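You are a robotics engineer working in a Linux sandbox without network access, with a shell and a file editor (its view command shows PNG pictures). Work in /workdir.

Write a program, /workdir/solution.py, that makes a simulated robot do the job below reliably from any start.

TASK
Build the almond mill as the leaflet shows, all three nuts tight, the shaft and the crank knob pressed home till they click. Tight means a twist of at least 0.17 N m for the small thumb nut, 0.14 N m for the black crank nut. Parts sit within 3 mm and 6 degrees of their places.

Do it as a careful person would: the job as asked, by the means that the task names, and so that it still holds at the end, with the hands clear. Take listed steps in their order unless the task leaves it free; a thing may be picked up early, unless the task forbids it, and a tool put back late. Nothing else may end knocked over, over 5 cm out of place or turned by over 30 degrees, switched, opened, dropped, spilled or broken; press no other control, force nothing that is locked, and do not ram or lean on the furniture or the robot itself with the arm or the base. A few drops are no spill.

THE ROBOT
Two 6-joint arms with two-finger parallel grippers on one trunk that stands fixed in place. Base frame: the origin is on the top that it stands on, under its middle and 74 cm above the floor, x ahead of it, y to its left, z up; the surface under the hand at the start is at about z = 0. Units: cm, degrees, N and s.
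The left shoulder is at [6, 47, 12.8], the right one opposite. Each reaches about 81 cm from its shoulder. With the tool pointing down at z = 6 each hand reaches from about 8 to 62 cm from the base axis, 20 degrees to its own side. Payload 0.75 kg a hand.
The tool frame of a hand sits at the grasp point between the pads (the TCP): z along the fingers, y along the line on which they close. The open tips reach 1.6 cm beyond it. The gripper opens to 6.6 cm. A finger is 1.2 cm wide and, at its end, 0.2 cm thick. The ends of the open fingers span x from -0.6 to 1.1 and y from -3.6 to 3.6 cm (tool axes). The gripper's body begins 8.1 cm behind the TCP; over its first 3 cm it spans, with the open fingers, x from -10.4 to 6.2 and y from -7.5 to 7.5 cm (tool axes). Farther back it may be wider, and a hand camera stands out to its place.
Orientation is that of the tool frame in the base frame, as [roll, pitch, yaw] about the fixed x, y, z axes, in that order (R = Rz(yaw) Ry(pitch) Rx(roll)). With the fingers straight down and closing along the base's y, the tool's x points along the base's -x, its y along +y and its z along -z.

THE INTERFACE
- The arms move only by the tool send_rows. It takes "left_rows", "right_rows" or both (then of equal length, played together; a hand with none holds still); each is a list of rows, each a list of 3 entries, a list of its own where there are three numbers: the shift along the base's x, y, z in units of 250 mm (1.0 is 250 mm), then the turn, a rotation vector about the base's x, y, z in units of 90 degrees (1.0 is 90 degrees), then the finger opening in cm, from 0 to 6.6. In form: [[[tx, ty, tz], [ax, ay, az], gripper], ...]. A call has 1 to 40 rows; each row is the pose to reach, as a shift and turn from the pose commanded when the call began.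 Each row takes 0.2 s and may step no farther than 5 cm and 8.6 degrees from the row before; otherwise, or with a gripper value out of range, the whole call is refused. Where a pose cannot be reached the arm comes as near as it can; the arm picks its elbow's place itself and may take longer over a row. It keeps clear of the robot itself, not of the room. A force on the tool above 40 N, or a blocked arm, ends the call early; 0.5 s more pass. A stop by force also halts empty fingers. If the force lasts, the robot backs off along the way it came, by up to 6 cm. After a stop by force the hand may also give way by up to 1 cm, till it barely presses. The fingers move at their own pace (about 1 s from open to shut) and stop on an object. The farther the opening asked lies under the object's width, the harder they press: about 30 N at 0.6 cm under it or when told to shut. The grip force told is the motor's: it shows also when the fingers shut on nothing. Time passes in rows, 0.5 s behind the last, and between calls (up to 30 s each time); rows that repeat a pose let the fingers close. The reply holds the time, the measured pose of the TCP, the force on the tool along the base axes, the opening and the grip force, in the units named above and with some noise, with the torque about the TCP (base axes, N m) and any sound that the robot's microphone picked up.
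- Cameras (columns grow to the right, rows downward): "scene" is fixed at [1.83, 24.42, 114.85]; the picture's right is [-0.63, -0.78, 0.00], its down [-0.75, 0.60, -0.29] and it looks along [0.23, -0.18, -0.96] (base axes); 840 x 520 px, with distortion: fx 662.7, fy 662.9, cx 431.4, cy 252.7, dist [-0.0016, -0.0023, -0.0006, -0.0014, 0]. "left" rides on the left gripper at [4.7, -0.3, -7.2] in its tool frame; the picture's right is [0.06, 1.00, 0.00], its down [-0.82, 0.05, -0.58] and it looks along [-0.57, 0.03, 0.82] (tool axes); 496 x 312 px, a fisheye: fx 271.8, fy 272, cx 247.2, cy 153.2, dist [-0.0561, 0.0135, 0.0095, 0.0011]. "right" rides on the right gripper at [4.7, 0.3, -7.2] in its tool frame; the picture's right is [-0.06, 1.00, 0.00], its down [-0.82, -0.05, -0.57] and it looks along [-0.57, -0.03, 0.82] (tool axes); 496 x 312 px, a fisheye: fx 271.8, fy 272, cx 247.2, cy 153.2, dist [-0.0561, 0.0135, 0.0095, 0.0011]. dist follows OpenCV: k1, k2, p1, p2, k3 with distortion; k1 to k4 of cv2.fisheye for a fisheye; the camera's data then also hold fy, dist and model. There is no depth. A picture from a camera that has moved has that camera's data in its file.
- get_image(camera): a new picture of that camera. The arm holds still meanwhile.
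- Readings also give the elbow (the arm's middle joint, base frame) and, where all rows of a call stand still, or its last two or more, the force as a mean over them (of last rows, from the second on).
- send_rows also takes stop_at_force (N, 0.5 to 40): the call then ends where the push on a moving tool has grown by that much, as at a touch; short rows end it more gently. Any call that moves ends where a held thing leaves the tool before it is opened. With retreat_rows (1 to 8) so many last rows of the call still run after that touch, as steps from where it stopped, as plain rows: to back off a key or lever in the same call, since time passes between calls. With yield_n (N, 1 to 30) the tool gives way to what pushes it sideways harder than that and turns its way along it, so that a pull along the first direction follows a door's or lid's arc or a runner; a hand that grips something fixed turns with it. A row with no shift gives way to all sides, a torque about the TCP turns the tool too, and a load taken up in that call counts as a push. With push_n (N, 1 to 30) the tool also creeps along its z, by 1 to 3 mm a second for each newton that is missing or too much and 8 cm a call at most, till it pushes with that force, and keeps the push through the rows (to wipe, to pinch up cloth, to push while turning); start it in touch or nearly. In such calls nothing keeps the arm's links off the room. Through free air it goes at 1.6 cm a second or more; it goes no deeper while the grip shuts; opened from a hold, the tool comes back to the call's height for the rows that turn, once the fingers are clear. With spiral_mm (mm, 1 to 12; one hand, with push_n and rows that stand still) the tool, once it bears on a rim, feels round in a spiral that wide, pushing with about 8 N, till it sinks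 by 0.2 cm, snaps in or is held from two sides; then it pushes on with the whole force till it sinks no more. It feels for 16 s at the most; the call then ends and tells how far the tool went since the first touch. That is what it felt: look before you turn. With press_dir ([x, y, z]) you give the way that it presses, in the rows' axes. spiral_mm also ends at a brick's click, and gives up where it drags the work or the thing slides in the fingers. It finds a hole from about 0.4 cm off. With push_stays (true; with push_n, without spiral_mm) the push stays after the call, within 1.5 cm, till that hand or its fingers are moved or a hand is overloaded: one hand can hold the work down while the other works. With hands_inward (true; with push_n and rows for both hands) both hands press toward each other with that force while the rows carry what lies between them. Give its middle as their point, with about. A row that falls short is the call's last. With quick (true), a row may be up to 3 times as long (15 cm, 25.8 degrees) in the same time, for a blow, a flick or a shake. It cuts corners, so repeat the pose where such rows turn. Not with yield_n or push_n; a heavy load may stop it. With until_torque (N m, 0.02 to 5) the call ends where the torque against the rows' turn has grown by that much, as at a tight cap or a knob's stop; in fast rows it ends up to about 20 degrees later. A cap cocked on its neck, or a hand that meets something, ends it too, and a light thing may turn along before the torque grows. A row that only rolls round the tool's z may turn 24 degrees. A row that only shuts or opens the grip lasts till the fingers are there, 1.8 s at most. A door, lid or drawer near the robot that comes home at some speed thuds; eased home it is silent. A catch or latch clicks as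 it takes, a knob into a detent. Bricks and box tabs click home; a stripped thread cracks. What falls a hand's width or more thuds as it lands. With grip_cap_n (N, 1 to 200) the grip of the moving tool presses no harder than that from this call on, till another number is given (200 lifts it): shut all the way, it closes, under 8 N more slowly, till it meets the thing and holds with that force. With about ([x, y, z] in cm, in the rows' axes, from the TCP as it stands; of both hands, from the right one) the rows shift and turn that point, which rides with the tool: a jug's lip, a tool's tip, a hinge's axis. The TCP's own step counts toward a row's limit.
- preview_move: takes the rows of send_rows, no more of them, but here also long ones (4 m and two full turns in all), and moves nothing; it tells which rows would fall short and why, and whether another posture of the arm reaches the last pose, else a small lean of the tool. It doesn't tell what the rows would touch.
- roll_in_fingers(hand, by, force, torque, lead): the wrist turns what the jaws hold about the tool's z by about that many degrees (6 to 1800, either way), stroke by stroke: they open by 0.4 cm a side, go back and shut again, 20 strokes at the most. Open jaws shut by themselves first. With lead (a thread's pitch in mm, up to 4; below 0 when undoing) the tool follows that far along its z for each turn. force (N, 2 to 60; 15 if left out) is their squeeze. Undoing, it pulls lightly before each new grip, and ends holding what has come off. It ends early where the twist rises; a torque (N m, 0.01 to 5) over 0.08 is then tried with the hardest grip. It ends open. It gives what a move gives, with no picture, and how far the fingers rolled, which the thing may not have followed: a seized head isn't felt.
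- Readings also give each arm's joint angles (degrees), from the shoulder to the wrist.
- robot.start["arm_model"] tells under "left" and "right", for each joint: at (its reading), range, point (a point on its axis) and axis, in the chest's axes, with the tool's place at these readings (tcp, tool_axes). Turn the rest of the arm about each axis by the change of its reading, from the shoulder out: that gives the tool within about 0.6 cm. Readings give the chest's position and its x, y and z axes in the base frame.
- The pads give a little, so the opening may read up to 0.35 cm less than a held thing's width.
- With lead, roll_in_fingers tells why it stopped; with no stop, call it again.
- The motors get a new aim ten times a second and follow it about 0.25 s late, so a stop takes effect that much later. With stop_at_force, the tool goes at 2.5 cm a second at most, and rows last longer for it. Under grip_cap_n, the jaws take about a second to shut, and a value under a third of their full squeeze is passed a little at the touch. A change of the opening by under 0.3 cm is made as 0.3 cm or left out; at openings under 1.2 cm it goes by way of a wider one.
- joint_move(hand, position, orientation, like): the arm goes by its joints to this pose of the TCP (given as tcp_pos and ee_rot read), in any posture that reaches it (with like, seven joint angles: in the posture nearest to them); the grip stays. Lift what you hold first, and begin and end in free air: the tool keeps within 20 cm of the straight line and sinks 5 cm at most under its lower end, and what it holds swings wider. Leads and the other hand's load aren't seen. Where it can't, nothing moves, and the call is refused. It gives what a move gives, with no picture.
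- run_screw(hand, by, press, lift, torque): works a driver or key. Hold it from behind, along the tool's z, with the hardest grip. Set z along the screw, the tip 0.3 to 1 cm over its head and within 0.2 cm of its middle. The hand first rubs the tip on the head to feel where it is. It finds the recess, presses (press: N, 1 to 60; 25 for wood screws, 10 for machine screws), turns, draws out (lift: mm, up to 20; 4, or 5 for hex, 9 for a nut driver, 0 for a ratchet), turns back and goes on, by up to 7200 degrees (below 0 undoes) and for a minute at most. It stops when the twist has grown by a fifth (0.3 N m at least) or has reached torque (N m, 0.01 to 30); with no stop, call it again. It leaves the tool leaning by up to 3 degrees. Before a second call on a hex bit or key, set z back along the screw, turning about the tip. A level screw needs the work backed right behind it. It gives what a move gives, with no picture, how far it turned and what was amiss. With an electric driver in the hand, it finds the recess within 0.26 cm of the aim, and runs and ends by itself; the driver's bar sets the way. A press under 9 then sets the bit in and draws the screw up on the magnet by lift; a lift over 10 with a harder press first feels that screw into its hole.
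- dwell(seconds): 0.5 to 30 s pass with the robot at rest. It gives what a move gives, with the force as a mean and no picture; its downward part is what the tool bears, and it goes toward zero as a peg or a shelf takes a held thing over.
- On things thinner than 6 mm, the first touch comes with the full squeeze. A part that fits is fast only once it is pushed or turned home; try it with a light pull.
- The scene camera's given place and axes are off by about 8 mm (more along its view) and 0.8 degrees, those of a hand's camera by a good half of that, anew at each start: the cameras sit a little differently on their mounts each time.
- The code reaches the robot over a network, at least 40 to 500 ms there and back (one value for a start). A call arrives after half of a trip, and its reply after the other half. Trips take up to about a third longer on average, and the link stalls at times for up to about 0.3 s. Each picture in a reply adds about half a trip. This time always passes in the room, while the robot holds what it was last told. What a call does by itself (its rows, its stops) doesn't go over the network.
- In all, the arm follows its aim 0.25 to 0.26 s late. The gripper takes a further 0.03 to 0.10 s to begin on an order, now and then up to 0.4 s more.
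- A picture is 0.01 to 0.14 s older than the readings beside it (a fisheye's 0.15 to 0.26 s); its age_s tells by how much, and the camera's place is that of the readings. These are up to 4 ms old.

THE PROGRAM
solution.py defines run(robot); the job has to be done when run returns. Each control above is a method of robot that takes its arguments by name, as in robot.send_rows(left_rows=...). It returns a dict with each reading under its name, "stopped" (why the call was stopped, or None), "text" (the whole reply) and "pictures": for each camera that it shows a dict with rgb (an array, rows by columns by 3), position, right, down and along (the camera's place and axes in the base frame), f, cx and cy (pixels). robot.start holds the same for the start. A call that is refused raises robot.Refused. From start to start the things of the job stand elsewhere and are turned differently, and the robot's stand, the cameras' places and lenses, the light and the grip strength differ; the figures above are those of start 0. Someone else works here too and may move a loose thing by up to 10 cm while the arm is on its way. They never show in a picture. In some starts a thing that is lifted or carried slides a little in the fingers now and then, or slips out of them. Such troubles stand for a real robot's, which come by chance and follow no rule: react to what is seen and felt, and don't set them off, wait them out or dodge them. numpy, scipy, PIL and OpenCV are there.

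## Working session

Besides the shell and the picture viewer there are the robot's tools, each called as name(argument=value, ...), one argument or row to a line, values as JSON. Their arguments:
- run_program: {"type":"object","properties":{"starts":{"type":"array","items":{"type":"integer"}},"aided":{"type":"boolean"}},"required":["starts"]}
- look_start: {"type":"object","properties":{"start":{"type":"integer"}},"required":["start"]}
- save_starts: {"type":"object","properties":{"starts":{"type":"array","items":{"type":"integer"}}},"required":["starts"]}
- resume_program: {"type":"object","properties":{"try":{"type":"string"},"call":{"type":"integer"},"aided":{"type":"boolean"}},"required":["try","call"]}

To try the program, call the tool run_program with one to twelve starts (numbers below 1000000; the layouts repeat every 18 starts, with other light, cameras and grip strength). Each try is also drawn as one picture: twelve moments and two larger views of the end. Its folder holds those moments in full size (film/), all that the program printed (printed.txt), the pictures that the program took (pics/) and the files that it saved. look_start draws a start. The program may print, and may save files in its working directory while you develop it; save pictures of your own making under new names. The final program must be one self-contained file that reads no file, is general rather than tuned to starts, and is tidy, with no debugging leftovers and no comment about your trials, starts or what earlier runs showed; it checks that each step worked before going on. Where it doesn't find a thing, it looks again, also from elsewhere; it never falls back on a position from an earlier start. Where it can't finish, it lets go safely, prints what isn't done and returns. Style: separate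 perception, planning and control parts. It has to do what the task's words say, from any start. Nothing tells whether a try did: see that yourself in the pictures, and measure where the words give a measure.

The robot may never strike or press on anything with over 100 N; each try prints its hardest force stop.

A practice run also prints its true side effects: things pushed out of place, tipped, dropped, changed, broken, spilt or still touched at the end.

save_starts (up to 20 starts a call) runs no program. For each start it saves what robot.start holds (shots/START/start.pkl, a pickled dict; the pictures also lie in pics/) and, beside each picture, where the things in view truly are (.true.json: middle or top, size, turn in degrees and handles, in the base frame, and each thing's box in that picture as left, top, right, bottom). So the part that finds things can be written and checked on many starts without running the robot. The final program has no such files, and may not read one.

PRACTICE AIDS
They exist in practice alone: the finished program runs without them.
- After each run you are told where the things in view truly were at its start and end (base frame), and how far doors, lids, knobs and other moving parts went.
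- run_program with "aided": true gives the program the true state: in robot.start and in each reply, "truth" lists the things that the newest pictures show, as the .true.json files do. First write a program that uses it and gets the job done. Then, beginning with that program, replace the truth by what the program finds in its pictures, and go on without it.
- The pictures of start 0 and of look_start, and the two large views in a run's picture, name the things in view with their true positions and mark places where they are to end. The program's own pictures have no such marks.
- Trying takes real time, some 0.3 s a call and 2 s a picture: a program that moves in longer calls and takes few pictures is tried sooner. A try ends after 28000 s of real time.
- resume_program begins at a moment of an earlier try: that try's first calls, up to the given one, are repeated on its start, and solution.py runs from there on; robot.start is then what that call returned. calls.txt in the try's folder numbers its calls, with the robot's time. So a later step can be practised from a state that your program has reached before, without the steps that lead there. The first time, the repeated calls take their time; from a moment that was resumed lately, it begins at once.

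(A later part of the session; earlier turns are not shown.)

```bash
cd /workdir && cat dev/src/30_plan.py dev/src/45_skills.py
```

```text
# ======================================================================================
# PLANNING
# ======================================================================================

FARTHEST = 0.985
# How far arm and hand may stand out sideways beyond the shoulder, where no camera looks.
OVERHANG = 11.5
# With its hand nearer to the shoulder than this, the robot may find its own body in the way.
NEAREST = 19.0
# How far before a thing a level hand stops to look at it.
STANDOFF = 6.0
FITTER = "left"
TILTS = (0, 7, -7, 15, -15, 25, -25, 35, -35, 45, -45)


@dataclass
class Choice:
    """A grip with its tilt, the tool's pose for it, and how much speaks against it."""

    cost: float
    hand: str
    grip: Grip
    tilt: float
    tool: np.ndarray

    @property
    def stance(self):
        """The tool's pose in the part's axes."""
        return self.grip.tool(self.tilt)


NO_CHOICE = Choice(np.inf, None, None, 0, None)


class Planner:
    """Chooses grips, places and ways that the arms reach and that touch nothing."""

    def __init__(self, kinematics, things):
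        self.kinematics, self.things = kinematics, things
        self.clutter = lambda points: np.zeros(len(points))
        self.nearest, self.failures = NEAREST - 2, []

    def posture_cost(self, hand, tool, roll=100):
        arm = self.kinematics[hand]
        angles = arm.solve(tool)
        if angles is None:
            return np.inf
        room = np.minimum(angles - arm.limits[:, 0], arm.limits[:, 1] - angles)
        stretch = norm(arm.wrist(tool)) / (arm.upper + arm.fore)
        if (room.min() < 5 or stretch > FARTHEST or angles[4] < 15 or abs(angles[3]) > roll
                or angles[2] > 152 or arm.hand_gap(tool) < self.nearest
                or max(arm.overhang(angles), arm.hand_overhang(tool)) > OVERHANG):
            return np.inf
        return (max(0, stretch - 0.89) ** 2 * 400 + max(0, 35 - angles[4]) / 20
                + max(0, 20 - room.min()) / 15 + abs(angles[5]) / 400 + abs(angles[3]) / 200
                + max(0, arm.overhang(angles) - OVERHANG + 2) / 2
                + max(0, NEAREST - arm.hand_gap(tool)) ** 2 / 2)

    def contact_cost(self, points, margin, ignored=()):
        """Grows as the points come nearer than the margin to a thing."""
        gaps = []
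        for thing in self.things:
            shape, pose = thing.body
            near = norm(points[:, :2] - pose[:2, 3]) < shape.radius + margin + 1
            if near.any() and thing not in ignored:
                gaps.append(shape.clearance(apply(inverse(pose), points[near])).min())
        return float(np.sum(np.maximum(0, 1 - np.array(gaps) / margin) ** 2))

    def tool_cost(self, hand, tool, opening, rise, ignored=()):
        """What speaks against a tool pose and against the way straight up from it."""
        cost = max(self.posture_cost(hand, tool), self.posture_cost(hand, raised(tool, rise)))
        if not np.isfinite(cost):
            return cost
        body, roots, fingers = (apply(tool, points) for points in (
            HAND_POINTS, both_fingers(FINGER_ROOT, opening), both_fingers(FINGER_POINTS, opening)))
        worked_on = self.mill_under(apply(tool, PAD))
        return (cost + 8 * self.contact_cost(body, 2.0, worked_on) + 2 * self.contact_cost(body, 0.1)
                + 8 * self.contact_cost(roots, 1.8, [*ignored, *worked_on])
                + 3 * self.contact_cost(fingers, 0.8, [*ignored, *worked_on])
                + 6 * max(0, 1.5 - body[:, 2].min()) ** 2
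                + 6 * self.clutter(np.vstack([body, fingers])).max()
                + sum(norm(apply(tool, HAND_POINTS[0]) - apply(failure, HAND_POINTS[0])) < 4
                      for failure in self.failures))

    def mill_under(self, point):
        """The mill's parts, if the point is over its base."""
        mill = [thing for thing in self.things if thing.fitted]
        over = any(np.abs(apply(inverse(thing.pose), point)[:2]).max() < BASE.shape.high[0]
                   for thing in mill if thing.kind is BASE)
        return mill if over else []

    def best_turn(self, hand, kind, pose, held, opening, rise, ignored=(), liking=None):
        """The best tool pose, with its cost, among the turns that leave a part looking alike."""
        options = []
        for yaw in np.arange(0, 360, kind.period or 15):
            tool = pose @ turn_z(yaw) @ held
            cost = self.tool_cost(hand, tool, opening, rise, ignored)
            options.append((cost + (liking(tool) if liking else 0), tool))
        return min(options, key=first)

    def transfer(self, hand, thing, goal, rise, tilt_cost=0.12):
        """The best grip with which one hand takes a thing from its place to a goal."""
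        best = NO_CHOICE
        for tilt, grip in itertools.product(TILTS, thing.kind.grips):
            cost = abs(tilt) * tilt_cost
            if cost < best.cost:
                held = grip.tool(tilt)
                taking, tool = self.best_turn(hand, thing.kind, thing.pose, held, grip.opening,
                                              4.0, [thing])
                cost += taking
            if cost < best.cost:
                cost += self.best_turn(hand, thing.kind, goal, held, grip.width + 0.8, rise,
                                       [thing])[0]
            if cost < best.cost:
                best = Choice(cost, hand, grip, tilt, tool)
        return best

    def pinch(self, thing, grip, guide):
        """The best way for a level hand to take a thing and its guide between its fingers."""
        best = NO_CHOICE
        points = np.vstack([HAND_POINTS, both_fingers(FINGER_POINTS, WIDEST)])
        for hand, lean, yaw in itertools.product(HANDS, (90, -90), range(0, 360, 10)):
            grip = replace(grip, lean=lean, yaw=yaw)
            way = [thing.pose @ grip.tool(0) @ shift(z=-back) for back in (0, STANDOFF / 2, STANDOFF)]
            cost = max(self.posture_cost(hand, tool, roll=150) for tool in (*way, raised(way[-1], 8)))
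            if cost < best.cost:
                swept = np.vstack([apply(tool, points) for tool in way])
                cost += 8 * (self.contact_cost(swept, 1.5, [thing, guide]) + self.clutter(swept).max())
            if cost < best.cost:
                best = Choice(cost, hand, grip, 0, way[0])
        return best

    def free_spots(self, thing, hand):
        """Places where a hand can set a thing down for the fitting hand, the best first."""
        spots = np.array([(x, y, 0.0) for x in range(14, 46, 2) for y in range(-8, 46, 2)])
        shape, room = thing.kind.shape, np.full(len(spots), 5.0)
        radius = norm(shape.hull[:, :2] - shape.middle[:2]).max()
        for other in self.things:
            if other is not thing:
                clearance = other.kind.shape.clearance(apply(inverse(other.pose), spots + UP / 2))
                room = np.minimum(room, clearance - radius - min(other.kind.shape.height, 10) / 4)
        reaches = np.array([norm(spots[:, :2] - self.kinematics[name].shoulder[:2])
                            for name in (hand, FITTER)])
        costs = (norm(spots - thing.pose[:3, 3]) / 15 + (5 - room) ** 2 / 5
                 + np.maximum(0, np.abs(reaches - 43) - 11).sum(0))
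        usable = (room > 0) & (self.clutter(spots) < 0.1)
        while usable.any():
            spot = spots[np.where(usable, costs, np.inf).argmin()]
            usable &= norm(spots - spot) > 4
            yield upright(spot, yaw_of(thing.pose)) @ shift(*-shape.middle[:2])

    def staging(self, thing):
        """A choice and a free place that bring a thing to where the fitting hand can take it."""
        best = (np.inf, NO_CHOICE, None)
        for rank, *spots in zip(range(4), *(self.free_spots(thing, hand) for hand in HANDS)):
            for hand, spot in zip(HANDS, spots) if best[0] > rank else ():
                choice = self.transfer(hand, thing, spot, 3.0, tilt_cost=0.05)
                best = min(best, (choice.cost + 0.3 * rank, choice, spot), key=first)
        return best[1:]

    def delivery(self, thing, goal, rise):
        """How to take a thing toward its goal: a choice, and a place if it has to stop between."""
        direct = self.transfer(FITTER, thing, goal, rise)
        if direct.cost > 0.8 and not thing.kind.rest:
            staged, spot = self.staging(thing)
            if np.isfinite(staged.cost):
                second = self.transfer(FITTER, Thing(thing.kind, spot), goal, rise)
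                if staged.cost + second.cost + 0.5 < direct.cost:
                    return staged, spot
        return direct, None

    def hemmed_in(self, base):
        """The loose parts that would be hard to get at beside the mill, as it is by their step."""
        seats, later = {BASE: base.pose}, copy(self)
        for step in LEAFLET:
            for thing in self.things:
                if (thing.kind is step.kind and not thing.kind.rest
                        and flat_distance(thing.pose, base.pose) < 18
                        and later.staging(thing)[0].cost > max(3, self.staging(thing)[0].cost + 1.5)):
                    yield thing
            seats[step.kind] = seats[step.guide] @ step.seat
            later.things = later.things + [Thing(step.kind, seats[step.kind])]

    def slide(self, base):
        """A post by which to draw the base nearer, and the shift; none if it stands near enough."""
        arm = self.kinematics[FITTER]
        posts = sorted((base.pose @ shift(x, y) for x in (-5.3, 5.3) for y in (-5.3, 5.3)),
                       key=lambda post: norm(post[:3, 3] - arm.shoulder))
        if norm(arm.wrist(raised(posts[-1] @ DOWN, 10))) < 0.955 * (arm.upper + arm.fore):
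            return None, None
        toward = unit((arm.shoulder - base.pose[:3, 3]) * (1, 1, 0))
        foot = apply(base.pose, grid(((-7.8, 7.8), (-7.8, 7.8), (0.5, 0.5)), 0.8))
        shifts = [length * apply(turn_z(angle), toward)
                  for length in (4.2, 3.6, 3.0, 2.4) for angle in range(-50, 51, 10)]
        best = max(shifts, key=lambda step: step @ toward - 4 * self.contact_cost(foot + step, 1.0, [base]))
        return Thing(POST, posts[0]), shift(*best)

    def vantage(self, hands, point, distance, liking=None):
        """A hand and a tool pose from which its camera has a point between the open fingers."""
        best = (np.inf, None, None)
        for tilt, hand, yaw in itertools.product((10, -10, 30, -25), hands, range(0, 360, 20)):
            tool = shift(*point) @ turn_z(yaw) @ turn_y(tilt) @ DOWN @ shift(0.4 * distance - 3, 0, -distance)
            cost = abs(tilt - 10) / 40 + (liking(tool) if liking else 0)
            if cost < best[0]:
                best = min(best, (cost + self.tool_cost(hand, tool, WIDEST, 0), hand, tool),
                           key=first)
        return best[1:]

    def overview(self, hand, tool, turns=(75, -75, 45, -45, 0)):
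        """A pose above a tool pose at which the open hand, turned aside, is clear of all things."""
        options = []
        for turn, rise in itertools.product(turns, np.arange(3, 13, 1.5)):
            pose = raised(tool, rise) @ turn_z(turn)
            pose = self.within_reach(hand, pose @ shift(y=(inverse(pose) @ tool)[1, 3]))
            points = apply(pose, np.vstack([both_fingers(FINGER_POINTS, WIDEST), HAND_POINTS]))
            options.append((self.contact_cost(points, 1.5) + self.clutter(points).max() + rise / 100
                            + max(0, 2 - points[:, 2].min())
                            + max(0, abs((inverse(pose) @ tool)[1, 3]) - 1) / 6
                            - abs(turn) / 400 + min(self.posture_cost(hand, pose), 20) / 10, pose))
        return min(options, key=first)[1]

    def twist_range(self, hand, tool, opening):
        """The longest span of the last joint's angles in which the hand touches nothing."""
        arm = self.kinematics[hand]
        angles = arm.solve(self.within_reach(hand, tool))

        def free(twist_angle):
            points = apply(arm.forward(np.r_[angles[:5], twist_angle]),
                           np.vstack([HAND_POINTS, both_fingers(FINGER_ROOT, opening)]))
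            return self.contact_cost(points, 1.0) == 0

        twists = np.linspace(*(arm.limits[5] + (22, -22)), 32)
        span = max((list(run) for clear, run in itertools.groupby(twists, free) if clear),
                   key=len, default=twists)
        return span[0], span[-1]

    def within_reach(self, hand, tool):
        """The pose, moved to or from the shoulder as far as the arm needs it."""
        arm = self.kinematics[hand]
        longest = FARTHEST * (arm.upper + arm.fore)
        tool = raised(tool, min(0, longest - 5 - arm.wrist(tool)[2]))
        wrist = arm.wrist(tool)
        outward = unit(wrist[:2])
        tool = shift(*outward * min(0, np.sqrt(longest ** 2 - wrist[2] ** 2) - norm(wrist[:2]))) @ tool
        angles = arm.solve(tool)
        while norm(arm.wrist(tool)) < longest and (
                angles is None or angles[1] < 0 and arm.overhang(angles) > OVERHANG
                or arm.hand_gap(tool) < self.nearest + 2.5):
            tool = shift(*outward / 4) @ tool
            angles = arm.solve(tool)
        tool = arm.forward(np.clip(angles, arm.limits[:, 0] + 3, arm.limits[:, 1] - 3))
        return shift(y=np.sign(arm.shoulder[1]) * min(0, OVERHANG - arm.hand_overhang(tool))) @ tool

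    def route(self, hand, start, end, opening, load=None, ignored=()):
        """Poses that lead up, across and down; load: points carried, in the tool's axes."""
        arm = self.kinematics[hand]
        points = np.vstack([HAND_POINTS[::3], both_fingers(FINGER_POINTS[::2], opening)]
                           + ([] if load is None else [load]))
        options = []
        lowest = min(start[2, 3], end[2, 3])
        for level in np.arange(lowest, max(lowest + 4, 36), 2.5):
            ends = [[self.within_reach(hand, raised(pose, rise))
                     for rise in np.linspace(0, max(0, level - pose[2, 3]), 6)]
                    for pose in (start, end)]
            here, there = (arm.solve(column[-1]) for column in ends)
            count = int(np.abs((there - here) * (1, 1, 1, 0.5, 0.5, 0.3)).max() / 2.5) + 3
            across = [self.within_reach(hand, arm.forward(angles))
                      for angles in np.linspace(here, there, count)]
            swept = np.vstack([apply(pose, points) for pose in across])
            cost = (self.contact_cost(swept, 3.0, ignored) + self.clutter(swept).max()
                    + max(0, 3 - swept[:, 2].min()))
            options.append((cost + 0.004 * level, ends[0] + across + ends[1][::-1]))
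            if cost < 0.01:
                break
        return min(options, key=first)[1]




def station(x, y, z, yaw=0, tilt=0, lean=0):
    return shift(x, y, z) @ turn_z(yaw) @ turn_y(tilt) @ turn_x(lean) @ DOWN


REST = {"left": station(34, 42, 26), "right": station(30, -36, 26, 20)}


@dataclass
class Hold:
    """A thing in an arm's fingers, with its pose in the tool's axes."""

    arm: Arm
    thing: Thing
    grip: Grip
    pose: np.ndarray

    @property
    def gone(self):
        return self.arm.opening < 0.4 * self.grip.width


class Hands:
    """Both arms, of which only one at a time is away from its rest."""

    def __init__(self, link, things):
        self.arms = {hand: Arm(link, hand) for hand in HANDS}
        self.planner = Planner({hand: arm.kinematics for hand, arm in self.arms.items()}, things)
        self.away = set(HANDS)

    def rest(self, hand):
        if hand in self.away:
            arm = self.arms[hand]
            arm.follow(self.planner.route(hand, arm.tool, REST[hand], arm.opening))
            self.away.remove(hand)

    def travel(self, hand, end, hold=None):
        """Takes a hand to a pose through free air: empty and open, or with what it holds."""
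        for other in set(HANDS) - {hand}:
            self.rest(other)
        self.away.add(hand)
        arm, end = self.arms[hand], self.planner.within_reach(hand, end)
        if hold is None:
            arm.ordered_opening = WIDEST
            arm.follow(self.planner.route(hand, arm.tool, end, WIDEST), rest=2)
            if not arm.anchored:
                arm.anchor()
        else:
            load = apply(hold.pose, hold.thing.kind.shape.hull)
            arm.follow(self.planner.route(hand, arm.tool, end, arm.opening, load, [hold.thing]),
                       pace=3.0, rest=2)
        return arm


class Plunge:
    """Takes a held thing up and down a goal's axis in fine steps, and feels what stops it.

    Only the wrist steers sideways, as the other joints have too much friction for that. Round
    the gate, the height at which a touch is expected, the arm sinks in its softest way.
    """

    def __init__(self, arm, held, goal, gate=0.0):
        self.arm, self.held, self.goal, self.gate = arm, held, goal, gate
        self.aside, self.wanted, self.posture = np.zeros(3), self.height, arm.angles
        self.error, self.free_bearing, self.glides = np.zeros(4), 0.0, 0.7
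        at_gate = self._straight(gate)
        give = arm.give(at_gate) * (0, 1, 1, 0, 0, 0)
        wrists = [arm.kinematics.wrist(arm.kinematics.forward(at_gate + lead)) for lead in (0, give)]
        self.bend = give / (wrists[0] - wrists[1])[2] + at_gate - self._straight(gate - 1)

    def _offset(self, tool):
        local = inverse(self.goal) @ tool @ self.held
        return np.array([local[0, 3], local[1, 3], yaw_of(local), local[2, 3]])

    @property
    def offset(self):
        """Where the thing is in the goal's axes: x, y, turn and height."""
        return self._offset(self.arm.tool)

    @property
    def height(self):
        return self.offset[3]

    @property
    def bearing(self):
        return self.arm.bearing - self.free_bearing

    def _straight(self, height):
        return self.arm.angles_for(self.goal @ shift(z=height) @ inverse(self.held))

    def _posture(self, height):
        forward, angles = self.arm.kinematics.forward, self._straight(height - self.error[3])
        angles[1:3] += self.bend[1:3] * np.clip(self.gate - height, -1, 0.6)
        angles[0] = self.arm.angles[0]
        miss, *nudged = (self._offset(forward(angles + nudge))[:3]
                         for nudge in np.vstack([np.zeros(6), 0.01 * np.eye(6)[3:]]))
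        angles[3:] -= np.linalg.solve((np.array(nudged) - miss).T / 0.01,
                                      miss + self.error[:3] - self.aside)
        return angles

    def go(self, height, wobble=()):
        """Moves to a height; the wrist then goes through the wobble's angles."""
        arm, aims = self.arm, []
        lead, count = arm.lead, 1 + int(np.ceil(abs(height - self.wanted) / 1.2))
        for level in np.linspace(self.wanted, height, count + 1)[1:]:
            posture = self._posture(level)
            lead = lead_after(lead, posture - self.posture) * (0, 1, 1, 0, 0, 0)
            self.wanted, self.posture = level, posture
            aims.append(posture + lead)
        aims += [aims[-1] + (0, 0, 0, *angles) for angles in wobble]
        # The robot leaves out very small steps; a swing of the waist's aim within its play
        # makes it take them.
        swing = np.eye(6)[0] * min(0.22, 8 / norm(arm.kinematics.wrist(arm.tool)[:2]))
        arm.play([*(aims + swing), aims[-1] - swing], touching=True)
        arm.lead = lead
        log('  go %.2f' % height, 'lag %.2f' % (self.height - height), 'bear %.1f' % self.bearing, 'miss', self.offset[:3] - self.aside, 'err', self.error)  #D

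    def glide(self, height):
        """Sinks to a height through free air, and learns how the arm strays in that."""
        before = self.height
        self.go(height)
        if self.height < before - 0.15 and self.bearing < 2:
            self.glides += 1
            self.error += (self.offset - (*self.aside, height)) / self.glides
            self.free_bearing += np.clip(self.bearing, -1.5, 1) / (self.glides + 1)

    def approach(self, height, wary=False):
        """Comes down to a height; if wary, a touch on the way is a setback."""
        if norm(self.offset[:2]) > 0.3 or abs(self.offset[2]) > 3:
            start = np.clip(self.height - 0.5, height + 1.5, height + 2)
            self.arm.move(self.goal @ shift(z=start) @ inverse(self.held))
            self.wanted, self.posture = self.height, self.arm.angles
        for above in (0.9, 0.45, 0):
            self.glide(height + above)
            if wary and self.bearing > 4 and self.height > self.wanted + 0.3:
                raise Setback("something is in the hand's way")

    def grasp(self, width):
        """Shuts the fingers at the goal; a little higher if they touch the table or a wider part."""
        self.go(0)
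        if self.bearing > 2:
            self.go(self.height + 0.15)
        self.arm.set_opening(0, grip_cap_n=200)
        if 0.03 < (excess := self.arm.opening - width) < 0.5:
            log('REGRIP', excess)  #D
            self.arm.set_opening(width + 1.2)
            self.go(self.wanted + excess + 0.1)
            self.arm.set_opening(0)

    def sink(self, floor, firmness, stride=0.9):
        """Sinks till the thing bears with firmness N; tells whether it got to the floor instead."""
        for _ in range(40):
            if self.height <= floor:
                return True
            if self.bearing > firmness or self.height - self.wanted > 1.2:
                return False
            strained = self.height - self.wanted > 0.2 and self.bearing > 0.5
            step = 0.2 if strained else np.clip(self.wanted - max(floor, 0), 0.3, stride)
            self.go(self.wanted - step)
        return False

    def tap(self, entry, depth):
        """Tries a part on its guide; tells whether it went in well beyond the entry."""
        self.go(entry - depth)
        return self.sink(entry - 0.45, 1.5, 0.3)

    def feel_rim(self):
        """Touches the guide well off its middle, and tells at what height that was."""
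        aside, self.aside = self.aside, np.array([0, 0.5, 0])
        self.approach(self.gate + 0.35)
        self.tap(self.gate, 0.3)
        rim = np.clip(self.height, self.gate - 0.2, self.gate + 0.2)
        log('RIM %.2f' % (self.height - self.gate), self.offset, self.bearing)  #D
        self.back_off(aside)
        return rim

    def back_off(self, aside):
        """Lifts the thing off what it bears on, and holds it over another spot."""
        level = self.height
        self.go(level + 0.8)
        self.aside = np.array(aside)
        self.glide(level + 0.35)

    def settle(self, seated, leeway):
        """Takes a part that has entered down to its seat; tells whether it got that low."""
        self.aside = np.clip(self.offset[:3] / 2, -leeway / 3, leeway / 3)
        self.sink(-0.7, 2.5)
        for size in (1, 1, 1.5, 2):
            if self.height > seated:
                self.jiggle(size)
                self.sink(-0.7, 2 + size)
                log('JIG', self.offset)  #D
        for _ in range(4):
            if self.height > seated or norm(self.offset[:2]) < 0.6 * leeway or leeway > 0.3:
                break
            self.back_off(self.aside - self.offset[:3] / 2)
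            self.sink(-0.7, 1.5)
        return self.height < seated

    def jiggle(self, size, push=0.35):
        """Lets the wrist wobble while the arm bears down, to free a part that binds."""
        rows = np.arange(1, 25)[:, None]
        wobble = size * np.array([0.8, 0.5, 1.5]) * np.sin(2 * np.pi * rows / (12, 4.8, 8))
        self.go(self.height - push, wobble)


def press(arm, most=28):
    """Pushes down ever harder, up to most N; tells whether something was heard to click."""
    angles, height, heard = arm.angles, arm.tool[2, 3], len(arm.link.replies)
    for force in np.arange(7, most + 1, 3):
        arm.play([arm.strain(angles, force)] * 3, touching=True)
        log('  press', force, arm.tool[:3, 3], 'bear %.1f' % arm.bearing)  #D
        if arm.link.clicked_since(heard) or arm.tool[2, 3] < height - 0.7:
            break
    arm.play([arm.angles] * 2, touching=True)
    return arm.link.clicked_since(heard)


def squeeze(arm):
    """Shuts the fingers ever harder and opens them; tells whether something was heard to click."""
    heard = len(arm.link.replies)
    for force in (14, 24, 200):
        arm.set_opening(0, grip_cap_n=force)
        arm.stay(3, touching=True)
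        if arm.link.clicked_since(heard):
            break
    arm.set_opening(WIDEST)
    return arm.link.clicked_since(heard)


class Spanner:
    """Runs a nut down its thread with the fingers, stroke by stroke, and tightens it."""

    LIGHT_GRIP = 18
    FRICTION = 0.1

    def __init__(self, arm, tool, width, twists):
        self.arm, self.width, (self.low, self.high) = arm, width, twists
        self.posture = arm.angles_for(tool)

    def _at(self, twist_angle):
        return np.r_[self.posture[:5], twist_angle]

    def _let_go(self):
        self.arm.play([self._at(self.arm.angles[5])], touching=True)
        self.arm.set_opening(self.width + 1.1)

    def _take_hold(self, grip):
        arm, start = self.arm, self.arm.kinematics.forward(self._at(self.low))
        self._let_go()
        arm.roll(self.low)
        if flat_distance(arm.tool, start) > 0.2:
            arm.move(start, touching=True)
        arm.set_opening(0, grip_cap_n=grip)

    def _resisted(self, since):
        """Tells by the twist, or by the fingers' rolling off to a side, that the nut has stopped."""
        arm = self.arm
        if arm.torque > self.FRICTION + 0.12 or flat_distance(arm.tool, since) > 0.25:
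            return True
        if arm.torque < self.FRICTION + 0.065:
            return False
        arm.stay(4, touching=True)
        return arm.torque > self.FRICTION + 0.05

    def _stroke(self, step, push):
        """One turn of the wrist with a light grip; tells whether it met resistance."""
        arm = self.arm
        self._take_hold(self.LIGHT_GRIP)
        if push:
            arm.play([arm.strain(self._at(self.low), 3)], touching=True)
        while arm.aim[5] < self.high - 25:
            before = arm.tool
            arm.roll(min(arm.aim[5] + step, self.high - 20))
            log('  screw aim %.0f Tz %.2f' % (arm.aim[5], arm.torque), (arm.tool - arm.kinematics.forward(self.posture))[:3, 3], arm.opening)  #D
            if self._resisted(before):
                return True
        return False

    def _tighten(self, torque):
        """Twists with a full grip in ever longer jerks, as the shaft creeps along if they are slow."""
        arm = self.arm
        self._take_hold(200)
        start = arm.tool
        for jerk in (3, 3, 3, 4, 4, 5, 5, 6):
            arm.roll(arm.aim[5] + jerk)
            log('  tighten aim %.1f lag %.2f Tz %.2f' % (arm.aim[5], arm.aim[5] - arm.angles[5], arm.torque), (arm.tool - arm.kinematics.forward(self.posture))[:3, 3], arm.opening)  #D
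            if arm.torque - self.FRICTION > 1.5 * torque:
                return True
            if flat_distance(arm.tool, start) > 0.4:
                break
        return False

    def screw(self, torque):
        """Tells whether the nut became tight."""
        for stroke in range(16):
            if self._stroke(55 if stroke < 3 else 18, stroke % 8 < 2) and self._tighten(torque):
                self._let_go()
                return True
        return False
```

```bash
cd /workdir && head -c 29500 dev/src/50_job.py
```

```text
# ======================================================================================
# THE JOB
# ======================================================================================

# Tool poses whose pictures cover the table and, between them, turn every joint.
SURVEY = {
    "left": [(33, 20, 30, 70, 20, 0), (16, 23, 29, 50, 40, 20), (16, 14, 21, 10, 10, -10),
             (23, 7, 26, 0, 40, -10), (38, 4, 23, -50, -10, 10), (42, 37, 25, 30, 20, -20),
             (26, 40, 28, 10, 20, -20), (32, 41, 26, -110, 30, -10), (39, 36, 29, -180, 40, -30),
             (34, 11, 30, 170, 30, 0)],
    "right": [(37, -11, 30, 170, 20, -10), (38, -22, 25, -180, 40, 20), (22, -23, 25, 90, 30, -10),
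              (23, 3, 20, 40, -20, 0), (19, -26, 22, 0, 40, 10), (36, -23, 29, -30, 20, 20),
              (44, -19, 27, -50, 10, 20), (19, -12, 22, -90, 20, -30)]}
LARGE = [BASE, DECK, DRAWER, FULL_RACK, HOPPER]
SMALL = [FULL_HOLDER, PEG, THUMB_NUT, THUMB_NUT, CONE, RING, WORM, BRIDGE, BUSH, CRANK, SPACER,
         CRANK_NUT, KNOB]
LOOKALIKES = [{THUMB_NUT, BUSH}, {CONE, CRANK_NUT}]
SURE = 0.5
# Where to try a part that does not go in at once, in cm: a spiral like a sunflower's.
SPOTS = np.array([np.sqrt(count) * turn_z(137.5 * count)[:3, 0] for count in range(9)])


class Scout:
    """Finds the things on the table, and finds them again when they are not where they were."""

    def __init__(self, hands, things):
        self.hands, self.things = hands, things
        self.screens = []

    def survey(self):
        arms = self.hands.arms
        self.things[:] = [Thing(MAST, shift())]
        self.things += [Thing(STAND, shift(*arm.kinematics.shoulder[:2])) for arm in arms.values()]
        views = {hand: [self.hands.travel(hand, station(*pose)).look() for pose in SURVEY[hand]]
                 for hand in HANDS}
        calibrator = Calibrator({hand: arm.calibration for hand, arm in arms.items()}, views)
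        self.screens = find_leaflet(calibrator.feature_points())
        self.things += self.screens
        table = TableMap(calibrator.views, self.screens)
        found = recognise(table, LARGE, self.things)
        found += recognise(table, SMALL, self.things + found)
        calibrator.level(found)
        self.things += [Thing(kind, thing.pose @ place) for thing in found
                        for kind, place in CONTENTS.get(thing.kind, [(thing.kind, shift())])]
        self.hands.planner.clutter = Clutter(calibrator.views, self.things)
        for hand, arm in arms.items(): log('cal', hand, arm.calibration.joints, arm.calibration.mount)  #D
        for thing in self.things: log('thing', thing.kind.name, show(thing.kind, thing.pose))  #D
        log('MISSING', [k.name for k in LARGE + SMALL if not any(t.kind is k for t in found)], len(found))  #D

    def look_at(self, point, distance, count):
        """Views of a point from different sides."""
        views = []
        for _ in range(count):
            hand, tool = self.hands.planner.vantage(
                HANDS, point, distance,
                lambda tool: sum(max(0, tool[:3, 0] @ view.tool[:3, 0] + 0.3) for view in views))
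            if hand is not None:
                views.append(self.hands.travel(hand, tool).look())
        return views

    def seek(self, kind, places):
        """Looks for a thing round some places, and then over the whole table."""
        sweep = [(x, y) for y in (42, 22, 0, -22) for x in (12, 32, 52)]
        for x, y in [*places, *sweep]:
            views = self.look_at((x, y, 0), 22, 2)
            if views:
                table = TableMap(views, self.screens, ((x - 20, x + 20), (y - 20, y + 20)))
                for thing in recognise(table, [kind], self.things, least=0.68):
                    self.things.append(thing)
                    log('FOUND', kind.name, show(kind, thing.pose), truth(kind, thing.pose))  #D
                    return thing
        raise GiveUp(f"the {kind.name} cannot be found")


class Handler:
    """Picks things up, watches them in the fingers, and puts them down."""

    def __init__(self, hands, things):
        self.hands, self.planner, self.things = hands, hands.planner, things
        self.hold, self.origin, self.lost_at = None, None, []

    def others(self, thing):
        return bodies_near(self.things, thing.pose, thing)

    def lose(self, thing, *places):
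        self.things.remove(thing)
        self.hold, self.lost_at = None, [place[:2, 3] for place in (*places, thing.pose)]
        raise Setback(f"the {thing.kind.name} is not where it should be")

    def measure(self, views, thing, within, lift):
        """Finds a thing near its last place; the shaft is told best by the holder it stands in."""
        shape, inside = thing.kind.shape, np.eye(4)
        others = self.others(thing)
        if thing.kind is SHAFT and thing.pose[2, 3] < 1:
            shape, inside = FULL_HOLDER.shape, dict(CONTENTS[FULL_HOLDER])[SHAFT]
            others = [body for body in others if body[0] is not HOLDER.shape]
        fit = locate(views, shape, thing.pose @ inverse(inside), within,
                     5 * within * bool(thing.kind.period), others, lift=lift)
        log('SEEN', thing.kind.name, len(views), 'sup %.2f' % fit.support, fit.count, (fit.pose @ inside - thing.pose)[:3, 3], show(thing.kind, fit.pose @ inside), truth(thing.kind, fit.pose)); mark(views[-1], thing.kind, fit.pose @ inside)  #D
        if fit.support < (SURE - 0.1 if flat_distance(fit.pose, thing.pose) > 0.3 else SURE / 2):
            self.lose(thing)
        thing.pose = fit.pose @ inside
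        return fit

    def check_kind(self, views, thing, support):
        """Puts right two parts that were taken for each other from afar."""
        for rival in [other for other in self.things if not other.fitted
                      and {other.kind, thing.kind} in LOOKALIKES][:1]:
            fit = locate(views, rival.kind.shape, thing.pose, 0.3, 0, self.others(thing), lift=0.005)
            log('RIVAL', rival.kind.name, '%.2f' % fit.support)  #D
            if fit.support > support + 0.08:
                thing.kind, rival.kind = rival.kind, thing.kind
                raise Setback(f"the {thing.kind.name} was taken for the {rival.kind.name}")

    def reach(self, choice, pose, height=0.0):
        """Brings the open fingers round a thing, as the choice says."""
        tool = pose @ choice.stance
        arm = self.hands.travel(choice.hand, self.planner.overview(choice.hand, tool, [0]))
        arm.ordered_opening = choice.grip.opening
        rises = [rise for rise in (arm.tool[2, 3] - tool[2, 3] - 1, height + 2) if rise >= height + 2]
        arm.follow([self.planner.within_reach(arm.hand, raised(tool, rise)) for rise in rises], pace=2)
        plunge = Plunge(arm, inverse(choice.stance), pose)
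        plunge.approach(height, wary=True)
        return plunge

    def pick(self, thing, choice, rise=3.5):
        self.planner.failures.append(choice.tool)
        thing.pose = choice.tool @ inverse(choice.stance)
        arm = self.hands.travel(choice.hand, self.planner.overview(choice.hand, choice.tool))
        views = [arm.look()]
        self.measure(views, thing, 1.2, lift=0.003)
        plunge = self.reach(choice, thing.pose, 0.45)
        views.append(arm.look())
        self.check_kind(views, thing, self.measure(views, thing, 0.3, lift=0.3).support)
        plunge.goal = thing.pose
        plunge.grasp(choice.grip.width)
        arm.stay(1, touching=True)
        view = arm.look()
        fit = self.in_fingers(view, thing, choice.grip)
        log('GRIPPED', thing.kind.name, 'w', arm.opening, 'sup %.2f' % fit.support, fit.count, 'tilt %.1f' % tilt_of(fit.pose), 'moved', view.tool[:3, :3].T @ (fit.pose - thing.pose)[:3, 3], 'd', (inverse(view.tool) @ fit.pose - inverse(choice.stance))[:3, 3]); mark(view, thing.kind, fit.pose)  #D
        if fit.support < SURE / 3 or not -0.45 < arm.opening - choice.grip.width < 0.3:
            raise Setback(f"the fingers get no good hold of the {thing.kind.name}")
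        self.planner.failures.pop()
        thing.pose = fit.pose
        if not thing.fitted:
            self.origin = thing.pose
        self.hold = Hold(arm, thing, choice.grip, inverse(view.tool) @ fit.pose)
        Plunge(arm, self.hold.pose, thing.pose).go(rise)

    def in_fingers(self, view, thing, grip):
        """Finds a thing that the shutting fingers may have pushed along the table."""
        pads, others = shift(*grip.point) @ turn_z(grip.yaw), self.others(thing)
        _, pushed = search([view], thing.kind.shape, [thing.pose], offsets_within(0.04, 0.4, 0.4), others)[0]
        near, far = (refine([view], thing.kind.shape, pose, (across, 1, 0.001, 0.05, 0.05, 3), others, pads, reach)
                     for pose, across, reach in ((thing.pose, 0.004, 6), (pushed, 0.05, 4)))
        return far if far.support > near.support + 0.15 else near

    def check_hold(self):
        """Looks at what the fingers hold, and allows for its having slid or swung."""
        hold = self.hold
        view, shape = hold.arm.look(), hold.thing.kind.shape
        others = bodies_near(self.things, view.tool, hold.thing)
        down = -view.tool[2, :3]
        pads = shift(*PAD) @ turn_y(heading((down[2], down[0])))
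        slides = np.outer(np.arange(-0.4, min(shape.height, 2.5), 0.04), down)
        swings = [pads @ turn_y(angle) @ inverse(pads) @ hold.pose for angle in range(-20, 21)]
        guesses = [hold.pose] + [search([view], shape, poses, offsets, others, carried=True)[0][1]
                                 for poses, offsets in (([hold.pose], slides), (swings, np.zeros((1, 3))))]
        fits = [refine([view], shape, guess, (0.002, 0.01, slide, 0.05, swing, 0.1), others,
                       inverse(guess) @ pads, carried=True)
                for guess, slide, swing in zip(guesses, (0.005, 0.1, 0.002), (0.03, 0.03, 2))]
        far = norm((fits[1].pose - hold.pose)[:3, 3]) > 0.3
        doubts = (0, 0.05 if far else 0.15, 0.07 if shape.radius > 3 else 0.15)
        fit = fits[np.argmax([fit.support - doubt for fit, doubt in zip(fits, doubts)])]
        log('HELD', hold.thing.kind.name, 'w', hold.arm.opening, 'sup', np.array([f.support for f in fits]), 'took', [f is fit for f in fits].index(True), 'same', (fits[0].pose - hold.pose)[:3, 3], 'slid %.2f' % (fits[1].pose - hold.pose)[2, 3], 'swung %.1f' % rotation_between(hold.pose, fits[2].pose)[1], show(hold.thing.kind, view.tool @ fit.pose), truth(hold.thing.kind, view.tool @ fit.pose)); mark(view, hold.thing.kind, view.tool @ fit.pose)  #D
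        if fit.support > SURE - 0.2:
            hold.pose = fit.pose

    def release(self, pose, rise=2.5):
        hold, self.hold = self.hold, None
        hold.thing.pose = pose
        hold.arm.play([hold.arm.angles], touching=True)
        hold.arm.set_opening(hold.grip.width + 0.9)
        if rise:
            Plunge(hold.arm, inverse(hold.arm.tool) @ pose, pose).go(rise)

    def set_down(self, spot):
        """Stands the held thing on the table, or in the rest that it was taken from."""
        hold = self.hold
        arm, thing = hold.arm, hold.thing
        _, tool = self.planner.best_turn(arm.hand, thing.kind, spot, inverse(hold.pose),
                                         hold.grip.width + 0.8, 2, [thing])
        spot, entry = tool @ hold.pose, thing.kind.rest
        self.hands.travel(arm.hand, raised(tool, entry + 2.5), hold)
        self.check_hold()
        plunge = Plunge(arm, hold.pose, spot, entry)
        plunge.approach(entry + 0.4)
        for aside in SPOTS[1:]:
            plunge.sink(-1, 1.5, 0.4)
            if plunge.height < 0.4 or not entry:
                break
            plunge.back_off(0.07 * aside)
        thing.fitted = False
        self.release(spot)

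    def let_go(self):
        """Puts back what is held, and takes the hands clear."""
        if self.hold and not self.hold.gone:
            with suppress(Setback):
                self.set_down(self.origin)
        with suppress(Setback):
            if self.hold:
                self.lose(self.hold.thing, self.hold.arm.tool)
        for arm in [self.hands.arms[hand] for hand in self.hands.away]:
            with suppress(Setback):
                arm.set_opening(arm.opening + 1.2)
            with suppress(Setback):
                arm.move(self.planner.within_reach(arm.hand, raised(arm.tool, 4)))
                arm.anchor()


class Mill:
    """The parts that are put together, and where they stand."""

    def __init__(self, hands, things):
        self.hands, self.planner, self.things = hands, hands.planner, things
        self.parts = {}

    def seat(self, step):
        return self.parts[step.guide].pose @ step.seat

    def inspect(self, tool, hold=None):
        """Looks at the mill from above a tool pose, from two sides, and measures it anew."""
        poses = [self.planner.overview(FITTER, tool, [0]), self.planner.overview(FITTER, tool)]
        views = [self.hands.travel(FITTER, pose, hold).look() for pose in poses]
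        frame = self.parts.get(DECK, self.parts[BASE])
        others = bodies_near(self.things, frame.pose, frame)
        for within, turn in ((0.5, 2), (2, 10)):
            fit = locate(views, *frame.body, within, turn, others, lift=0.3, lean=0.1)
            log('TRACK', frame.kind.name, 'sup %.2f' % fit.support, fit.count, (fit.pose - frame.pose)[:3, 3], rotation_between(frame.pose, fit.pose), show(frame.kind, fit.pose), truth(frame.kind)); [mark(view, frame.kind, fit.pose) for view in views]  #D
            if fit.support > SURE:
                self.shift_by(fit.pose @ inverse(frame.pose))
                break
        return views

    def shift_by(self, motion):
        for thing in self.things:
            if thing.fitted:
                thing.pose = motion @ thing.pose

    def sight(self, step, views):
        """A step's seat, measured on its guide where that stands out from the frame."""
        guide = self.parts[step.guide]
        others = bodies_near(self.things, guide.pose, guide)
        if step.guide is CRANK:
            fit = locate(views, *guide.body, 0.1, 25, others, lift=0.05, lean=1)
        elif step.guide is SHAFT:
            fit = refine(views, *guide.body, (0.01, 0.01, 0.01, 0, 0, 0), others, reach=3)
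        else:
            return self.seat(step)
        log('MOUTH', 'sup %.2f' % fit.support, fit.count, (fit.pose - guide.pose)[:3, 3], rotation_between(guide.pose, fit.pose)); [mark(view, guide.kind, fit.pose) for view in views]  #D
        return (fit.pose if fit.support > SURE - 0.1 else guide.pose) @ step.seat

    def crank_turn(self, views):
        """By how many degrees the crank is turned from where the leaflet shows it."""
        goal, shape = self.seat(CRANK_STEP), CRANK_WITH_KNOB if KNOB in self.parts else CRANK.shape
        others = [thing.body for thing in self.things if thing.fitted and thing.kind not in (CRANK, KNOB)]
        turns = [goal @ turn_z(yaw) @ turn_y(CRANK_DROOP) for yaw in np.arange(-100, 40, 1.5)]
        _, pose = search(views, shape, turns, offsets_within(0.06, 0.06, 0.06), others, doubt=60)[0]
        fit = refine(views, shape, pose, (0.03, 0.03, 0.05, 1, 1, 3), others)
        log('CRANK', 'sup %.2f' % fit.support, fit.count, 'astray %.1f' % yaw_of(inverse(goal) @ fit.pose), 'goal %.1f' % yaw_of(goal), truth(CRANK), truth(BASE)); [mark(view, CRANK, fit.pose) for view in views]  #D
        if fit.support < SURE - 0.15:
            raise Setback("the crank is not seen on the shaft")
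        return yaw_of(inverse(goal) @ fit.pose)


class Builder:
    """Takes the steps of the leaflet one by one, and checks each."""

    def __init__(self, robot):
        self.link, self.things, self.done = Link(robot), [], []
        self.hands = Hands(self.link, self.things)
        self.planner = self.hands.planner
        self.scout = Scout(self.hands, self.things)
        self.handler = Handler(self.hands, self.things)
        self.mill = Mill(self.hands, self.things)

    def build(self):
        self.persist(self.scout.survey)
        self.persist(self.study_base)
        self.persist(self.draw_near)
        with suppress(GiveUp):
            self.persist(self.make_room)
        self.go_on()

    def go_on(self):
        for step in LEAFLET[len(self.done):]:
            checkpoint(self)  #D
            self.take(step)
            self.done.append(step)

    def persist(self, action, *arguments):
        """Tries an action anew after each setback, a few times."""
        for _ in range(5):
            try:
                return action(*arguments)
            except Setback as setback:
                log('SETBACK', setback)  #D
                reason = str(setback)
                self.planner.nearest += isinstance(setback, FellShort)
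                self.handler.let_go()
        raise GiveUp(reason)

    def take(self, step):
        heard = len(self.link.replies)
        thing = self.mill.parts[step.kind] = self.persist(self.place, step)
        if step.thrust and not self.link.clicked_since(heard):
            self.persist(self.press_home, thing, step)
        if step.pinch and not self.link.clicked_since(heard):
            self.persist(self.pinch_home, thing, step)
        if step.torque:
            self.persist(self.tighten, thing, step)
        if CRANK_NUT in self.mill.parts:
            self.persist(self.turn_crank_back)

    def loose(self, kind):
        things = [thing for thing in self.things if thing.kind is kind and not thing.fitted]
        return things or [self.scout.seek(kind, self.handler.lost_at)]

    def study_base(self):
        """Measures the base from near, where its grooves tell its back from its front."""
        base = self.mill.parts.get(BASE) or self.loose(BASE)[0]
        views = self.scout.look_at(apply(base.pose, (0, 0, 5)), 13, 2)
        fits = [locate(views, BASE.shape, base.pose @ turn_z(yaw), 1.5, 12, self.handler.others(base), 0.1)
                for yaw in (0, 180)]
        fit = max(fits, key=lambda fit: fit.support)
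        log('BASE', [round(f.support, 3) for f in fits], show(BASE, fit.pose), truth(BASE)); [mark(view, BASE, fit.pose) for view in views]  #D
        self.mill.parts.clear()
        if fit.support < SURE:
            self.handler.lose(base)
        base.pose, base.fitted, self.mill.parts[BASE] = fit.pose, True, base

    def draw_near(self):
        """Slides the base a little toward the fitting arm, if a stud is at the end of its reach."""
        base = self.mill.parts[BASE]
        post, slide = self.planner.slide(base)
        if post is not None:
            choice = self.planner.transfer(FITTER, post, slide @ post.pose, 5)
            log('===== DRAW', slide[:3, 3], choice.cost)  #D
            arm = self.handler.reach(choice, choice.tool @ inverse(choice.stance)).arm
            arm.set_opening(0, grip_cap_n=200)
            arm.home_in(slide @ choice.tool, within=0.6, pace=0.4)
            arm.play([arm.angles] * 2, touching=True)
            base.pose = shift(*(arm.tool - choice.tool)[:2, 3]) @ base.pose
            self.handler.let_go()
            self.study_base()

    def make_room(self):
        """Moves aside the parts that lie so near the base that the mill would come in the way."""
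        for thing in self.planner.hemmed_in(self.mill.parts[BASE]):
            choice, spot = self.planner.staging(thing)
            log('===== ROOM', thing.kind.name, choice.hand, 'cost %.1f' % choice.cost, 'tilt', choice.tilt, 'spot', spot[:2, 3])  #D
            self.handler.pick(thing, choice)
            self.handler.set_down(spot)

    def place(self, step):
        """Brings a part to its seat, by way of a place between if the fitting hand needs that."""
        for _ in range(3):
            (choice, spot), thing = min(
                ((self.planner.delivery(thing, self.mill.seat(step), step.rise + 2.5), thing)
                 for thing in self.loose(step.kind)), key=lambda plan: plan[0][0].cost)
            log('=====', step.kind.name, choice.hand, 'cost %.1f' % choice.cost, 'tilt', choice.tilt, 'spot', spot is not None and spot[:2, 3])  #D
            if not np.isfinite(choice.cost):
                raise GiveUp(f"the {step.kind.name} or its place is out of reach")
            if spot is None:
                return self.mount(thing, choice, step)
            self.handler.pick(thing, choice)
            self.handler.set_down(spot)
        raise Setback(f"the {step.kind.name} could not be brought within reach")

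    def mount(self, thing, choice, step):
        _, tool = self.planner.best_turn(FITTER, step.kind, self.mill.seat(step), choice.stance,
                                         choice.grip.width + 0.8, step.rise + 2.5, [thing])
        turn = inverse(self.mill.seat(step)) @ tool @ inverse(choice.stance)
        lookout = raised(tool, max(0, step.rise - 1.5))
        goal = self.mill.sight(step, self.mill.inspect(lookout)) @ turn
        self.handler.pick(thing, choice)
        for spots in (0.06 * SPOTS, -0.08 * SPOTS[1:], 0.12 * SPOTS):
            if self.insert(step, goal, spots):
                break
            goal = self.mill.sight(step, self.mill.inspect(lookout, self.handler.hold)) @ turn
        else:
            raise Setback(f"the {step.kind.name} does not go in")
        if step.thrust:
            press(self.handler.hold.arm)
        thing.fitted = True
        self.handler.release(self.mill.seat(step), 0 if step.torque else 2.5)
        if step.drops_in:
            self.confirm(thing, step, choice, turn)
        return thing

    def insert(self, step, goal, spots):
        """Feels the held part into its place; tells whether it got there."""
        hold, large = self.handler.hold, step.kind.shape.radius > 3
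        self.hands.travel(FITTER, raised(goal @ inverse(hold.pose), step.rise + 2.5), hold)
        self.handler.check_hold()
        plunge = Plunge(hold.arm, hold.pose, goal, step.entry)
        plunge.aside = spots[0]
        entry = step.entry
        if entry - step.stop < 0.3:
            entry = plunge.feel_rim()
        else:
            plunge.approach(entry + 0.35)
        seated = step.stop + entry - step.entry
        for spot in spots[1:]:
            entered = plunge.tap(entry, 0.3 if large else 0.45) or plunge.height < seated
            log('TAP', entered, 'h %.2f' % (plunge.height - step.entry), plunge.offset[:3], 'bear %.1f' % plunge.bearing)  #D
            if not entered:
                plunge.back_off(spot)
            elif large and self.hangs(plunge) or not plunge.settle(seated, step.leeway):
                mark(hold.arm.look(), step.kind, hold.arm.tool @ hold.pose); log('STUCK', plunge.offset, truth(step.kind, goal))  #D
                break
            else:
                log('BOTTOM', plunge.offset)  #D
                return True
        plunge.go(step.rise + 1.5)
        return False

    def hangs(self, plunge):
        """Tells whether a part has caught by a corner, and swings on though it is shaken."""
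        swing = 0.0
        for size in (1, 1.5):
            self.handler.check_hold()
            swing, before = norm(rotation_between(plunge.held, self.handler.hold.pose)), swing
            if swing < before + 1:
                return False
            log('CAUGHT', swing)  #D
            plunge.jiggle(size, 0.15)
            plunge.sink(plunge.height - 0.3, 2.5, 0.3)
        self.handler.check_hold()
        return norm(rotation_between(plunge.held, self.handler.hold.pose)) > 4

    def confirm(self, thing, step, choice, turn):
        """Looks whether a part sits as it should, and if not sets it right."""
        for tries_left in (2, 1, 0):
            views = self.mill.inspect(self.mill.seat(step) @ turn @ choice.stance)
            goal = self.mill.seat(step) @ turn
            fit = locate(views, thing.kind.shape, goal, 0.5, 4 * bool(thing.kind.period),
                         self.handler.others(thing), lift=0.3, lean=1)
            miss = inverse(goal) @ fit.pose
            log('PLACED', thing.kind.name, 'sup %.2f' % fit.support, fit.count, miss[:3, 3], rotation_between(goal, fit.pose), show(thing.kind, goal), truth(thing.kind, fit.pose)); [mark(view, thing.kind, fit.pose) for view in views]  #D
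            astray = norm(miss[:2, 3]) > step.leeway or miss[2, 3] > 0.4 or abs(yaw_of(miss)) > 3
            if fit.support < SURE or not astray or not tries_left:
                break
            self.handler.pick(thing, replace(choice, tool=fit.pose @ choice.stance), rise=0.8)
            hold = self.handler.hold
            Plunge(hold.arm, hold.pose, goal).settle(0.4, step.leeway)
            self.handler.release(self.mill.seat(step))

    def press_home(self, thing, step):
        """Bears on the top of a part that has not clicked, with the fingers holding it upright."""
        kind = replace(thing.kind, grips=(step.thrust,))
        choice = self.planner.transfer(FITTER, Thing(kind, thing.pose), thing.pose, 3)
        views = self.mill.inspect(choice.tool)
        goal = self.mill.sight(step, views)
        if thing.kind is SHAFT:
            leans = [goal @ turn_z(way) @ turn_x(lean) for way in range(0, 360, 10) for lean in (0, 3, 6)]
            _, pose = search(views, kind.shape, leans, np.zeros((1, 3)), self.handler.others(thing))[0]
            log('LEAN', _, rotation_between(goal, pose), truth(SHAFT)); [mark(view, SHAFT, pose) for view in views]  #D
            goal, kind = goal @ turn_z(yaw_of(inverse(goal) @ pose)), replace(kind, period=180)
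            choice = replace(choice, tilt=0)
        _, tool = self.planner.best_turn(FITTER, kind, goal, choice.stance, choice.grip.opening, 3)
        plunge = self.handler.reach(choice, tool @ inverse(choice.stance), 0.8)
        plunge.arm.set_opening(0, grip_cap_n=10)
        plunge.sink(-0.3, 6)
        clicked = press(plunge.arm, 34)
        log('PRESS', clicked, plunge.offset)  #D
        self.handler.let_go()
        if not clicked:
            raise Setback(f"the {thing.kind.name} does not click home")

    def pinch_home(self, thing, step):
        """Squeezes a part onto its guide from above and below, so that the mill takes no load."""
        choice = self.planner.pinch(thing, step.pinch, self.mill.parts[step.guide])
        if not np.isfinite(choice.cost):
            raise GiveUp(f"no hand gets round the {thing.kind.name}")
        log('===== PINCH', choice.hand, choice.cost, choice.grip, self.planner.kinematics[choice.hand].solve(choice.tool))  #D
        arm = self.hands.travel(choice.hand, choice.tool @ shift(z=-STANDOFF))
        views, pose, others = [], thing.pose, self.handler.others(thing)
        for back, within in ((STANDOFF / 2, 1.2), (0, 0.3)):
            views.append(arm.look())
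            _, pose = search(views, thing.kind.shape, [pose], offsets_within(0.08, *[within] * 3), others)[0]
            fit = refine(views, thing.kind.shape, pose, (0.3, 0.3, 0.3, 1, 1, 0), others)
            log('SIDE', 'sup %.2f' % fit.support, fit.count, (fit.pose - thing.pose)[:3, 3], rotation_between(thing.pose, fit.pose)); mark(views[-1], thing.kind, fit.pose)  #D
            if fit.support < SURE - 0.1:
                raise Setback(f"the {thing.kind.name} is not seen on the {step.guide.name}")
            pose = make_pose(fit.pose[:3, 3], pose[:3, :3])
            arm.home_in(pose @ choice.stance @ shift(z=-back), within=0.25)
        clicked = squeeze(arm)
        arm.move(arm.tool @ shift(z=-STANDOFF), pace=0.8, touching=True)
        if not clicked:
            raise Setback(f"the {thing.kind.name} does not click home")

    def turn_crank_back(self):
        """Turns the crank to where the leaflet shows it, as its nut drags it round."""
        crank = self.mill.parts[CRANK]
        for _ in range(3):
            goal = self.mill.seat(CRANK_STEP)
            choice = self.planner.transfer(FITTER, Thing(FITTED_CRANK, goal), goal, 5)
            astray = self.mill.crank_turn(self.mill.inspect(choice.tool))
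            if abs(astray) < 1.2:
                return
            goal = self.mill.seat(CRANK_STEP)
            crank.pose = goal @ turn_z(astray)
            arm = self.handler.reach(choice, crank.pose).arm
            arm.set_opening(0, grip_cap_n=20)
            arm.follow([goal @ turn_z(yaw) @ choice.stance for yaw in np.linspace(astray, 0, 12)],
                       pace=0.3, swing=3, rest=4, touching=True)
            arm.set_opening(choice.grip.opening)
            crank.pose = goal
            Plunge(arm, inverse(arm.tool) @ goal, goal).go(5)

    def tighten(self, thing, step):
        grip, arm = thing.kind.grips[0], self.hands.arms[FITTER]
        if norm(apply(arm.tool, PAD) - apply(thing.pose, grip.point)) > 1.5:
            self.mill.inspect(thing.pose @ turn_z(yaw_of(inverse(thing.pose) @ arm.tool @ DOWN)) @ grip.tool(0))
            _, tool = self.planner.best_turn(FITTER, thing.kind, thing.pose, grip.tool(0), grip.opening, 1)
            self.handler.reach(Choice(0, FITTER, grip, 0, tool), tool @ inverse(grip.tool(0)), 0.3)
        tool = raised(thing.pose @ grip.tool(0), 0.2)
        if tilt_of(arm.tool @ DOWN) > 3:
            arm.move(thing.pose @ turn_z(yaw_of(inverse(thing.pose) @ arm.tool @ DOWN)) @ raised(grip.tool(0), 0.4))
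        twists = self.planner.twist_range(FITTER, tool, grip.opening)
        tight = Spanner(arm, tool, grip.width, twists).screw(step.torque)
        log('SCREW', tight, twists)  #D
        if not tight:
        
```

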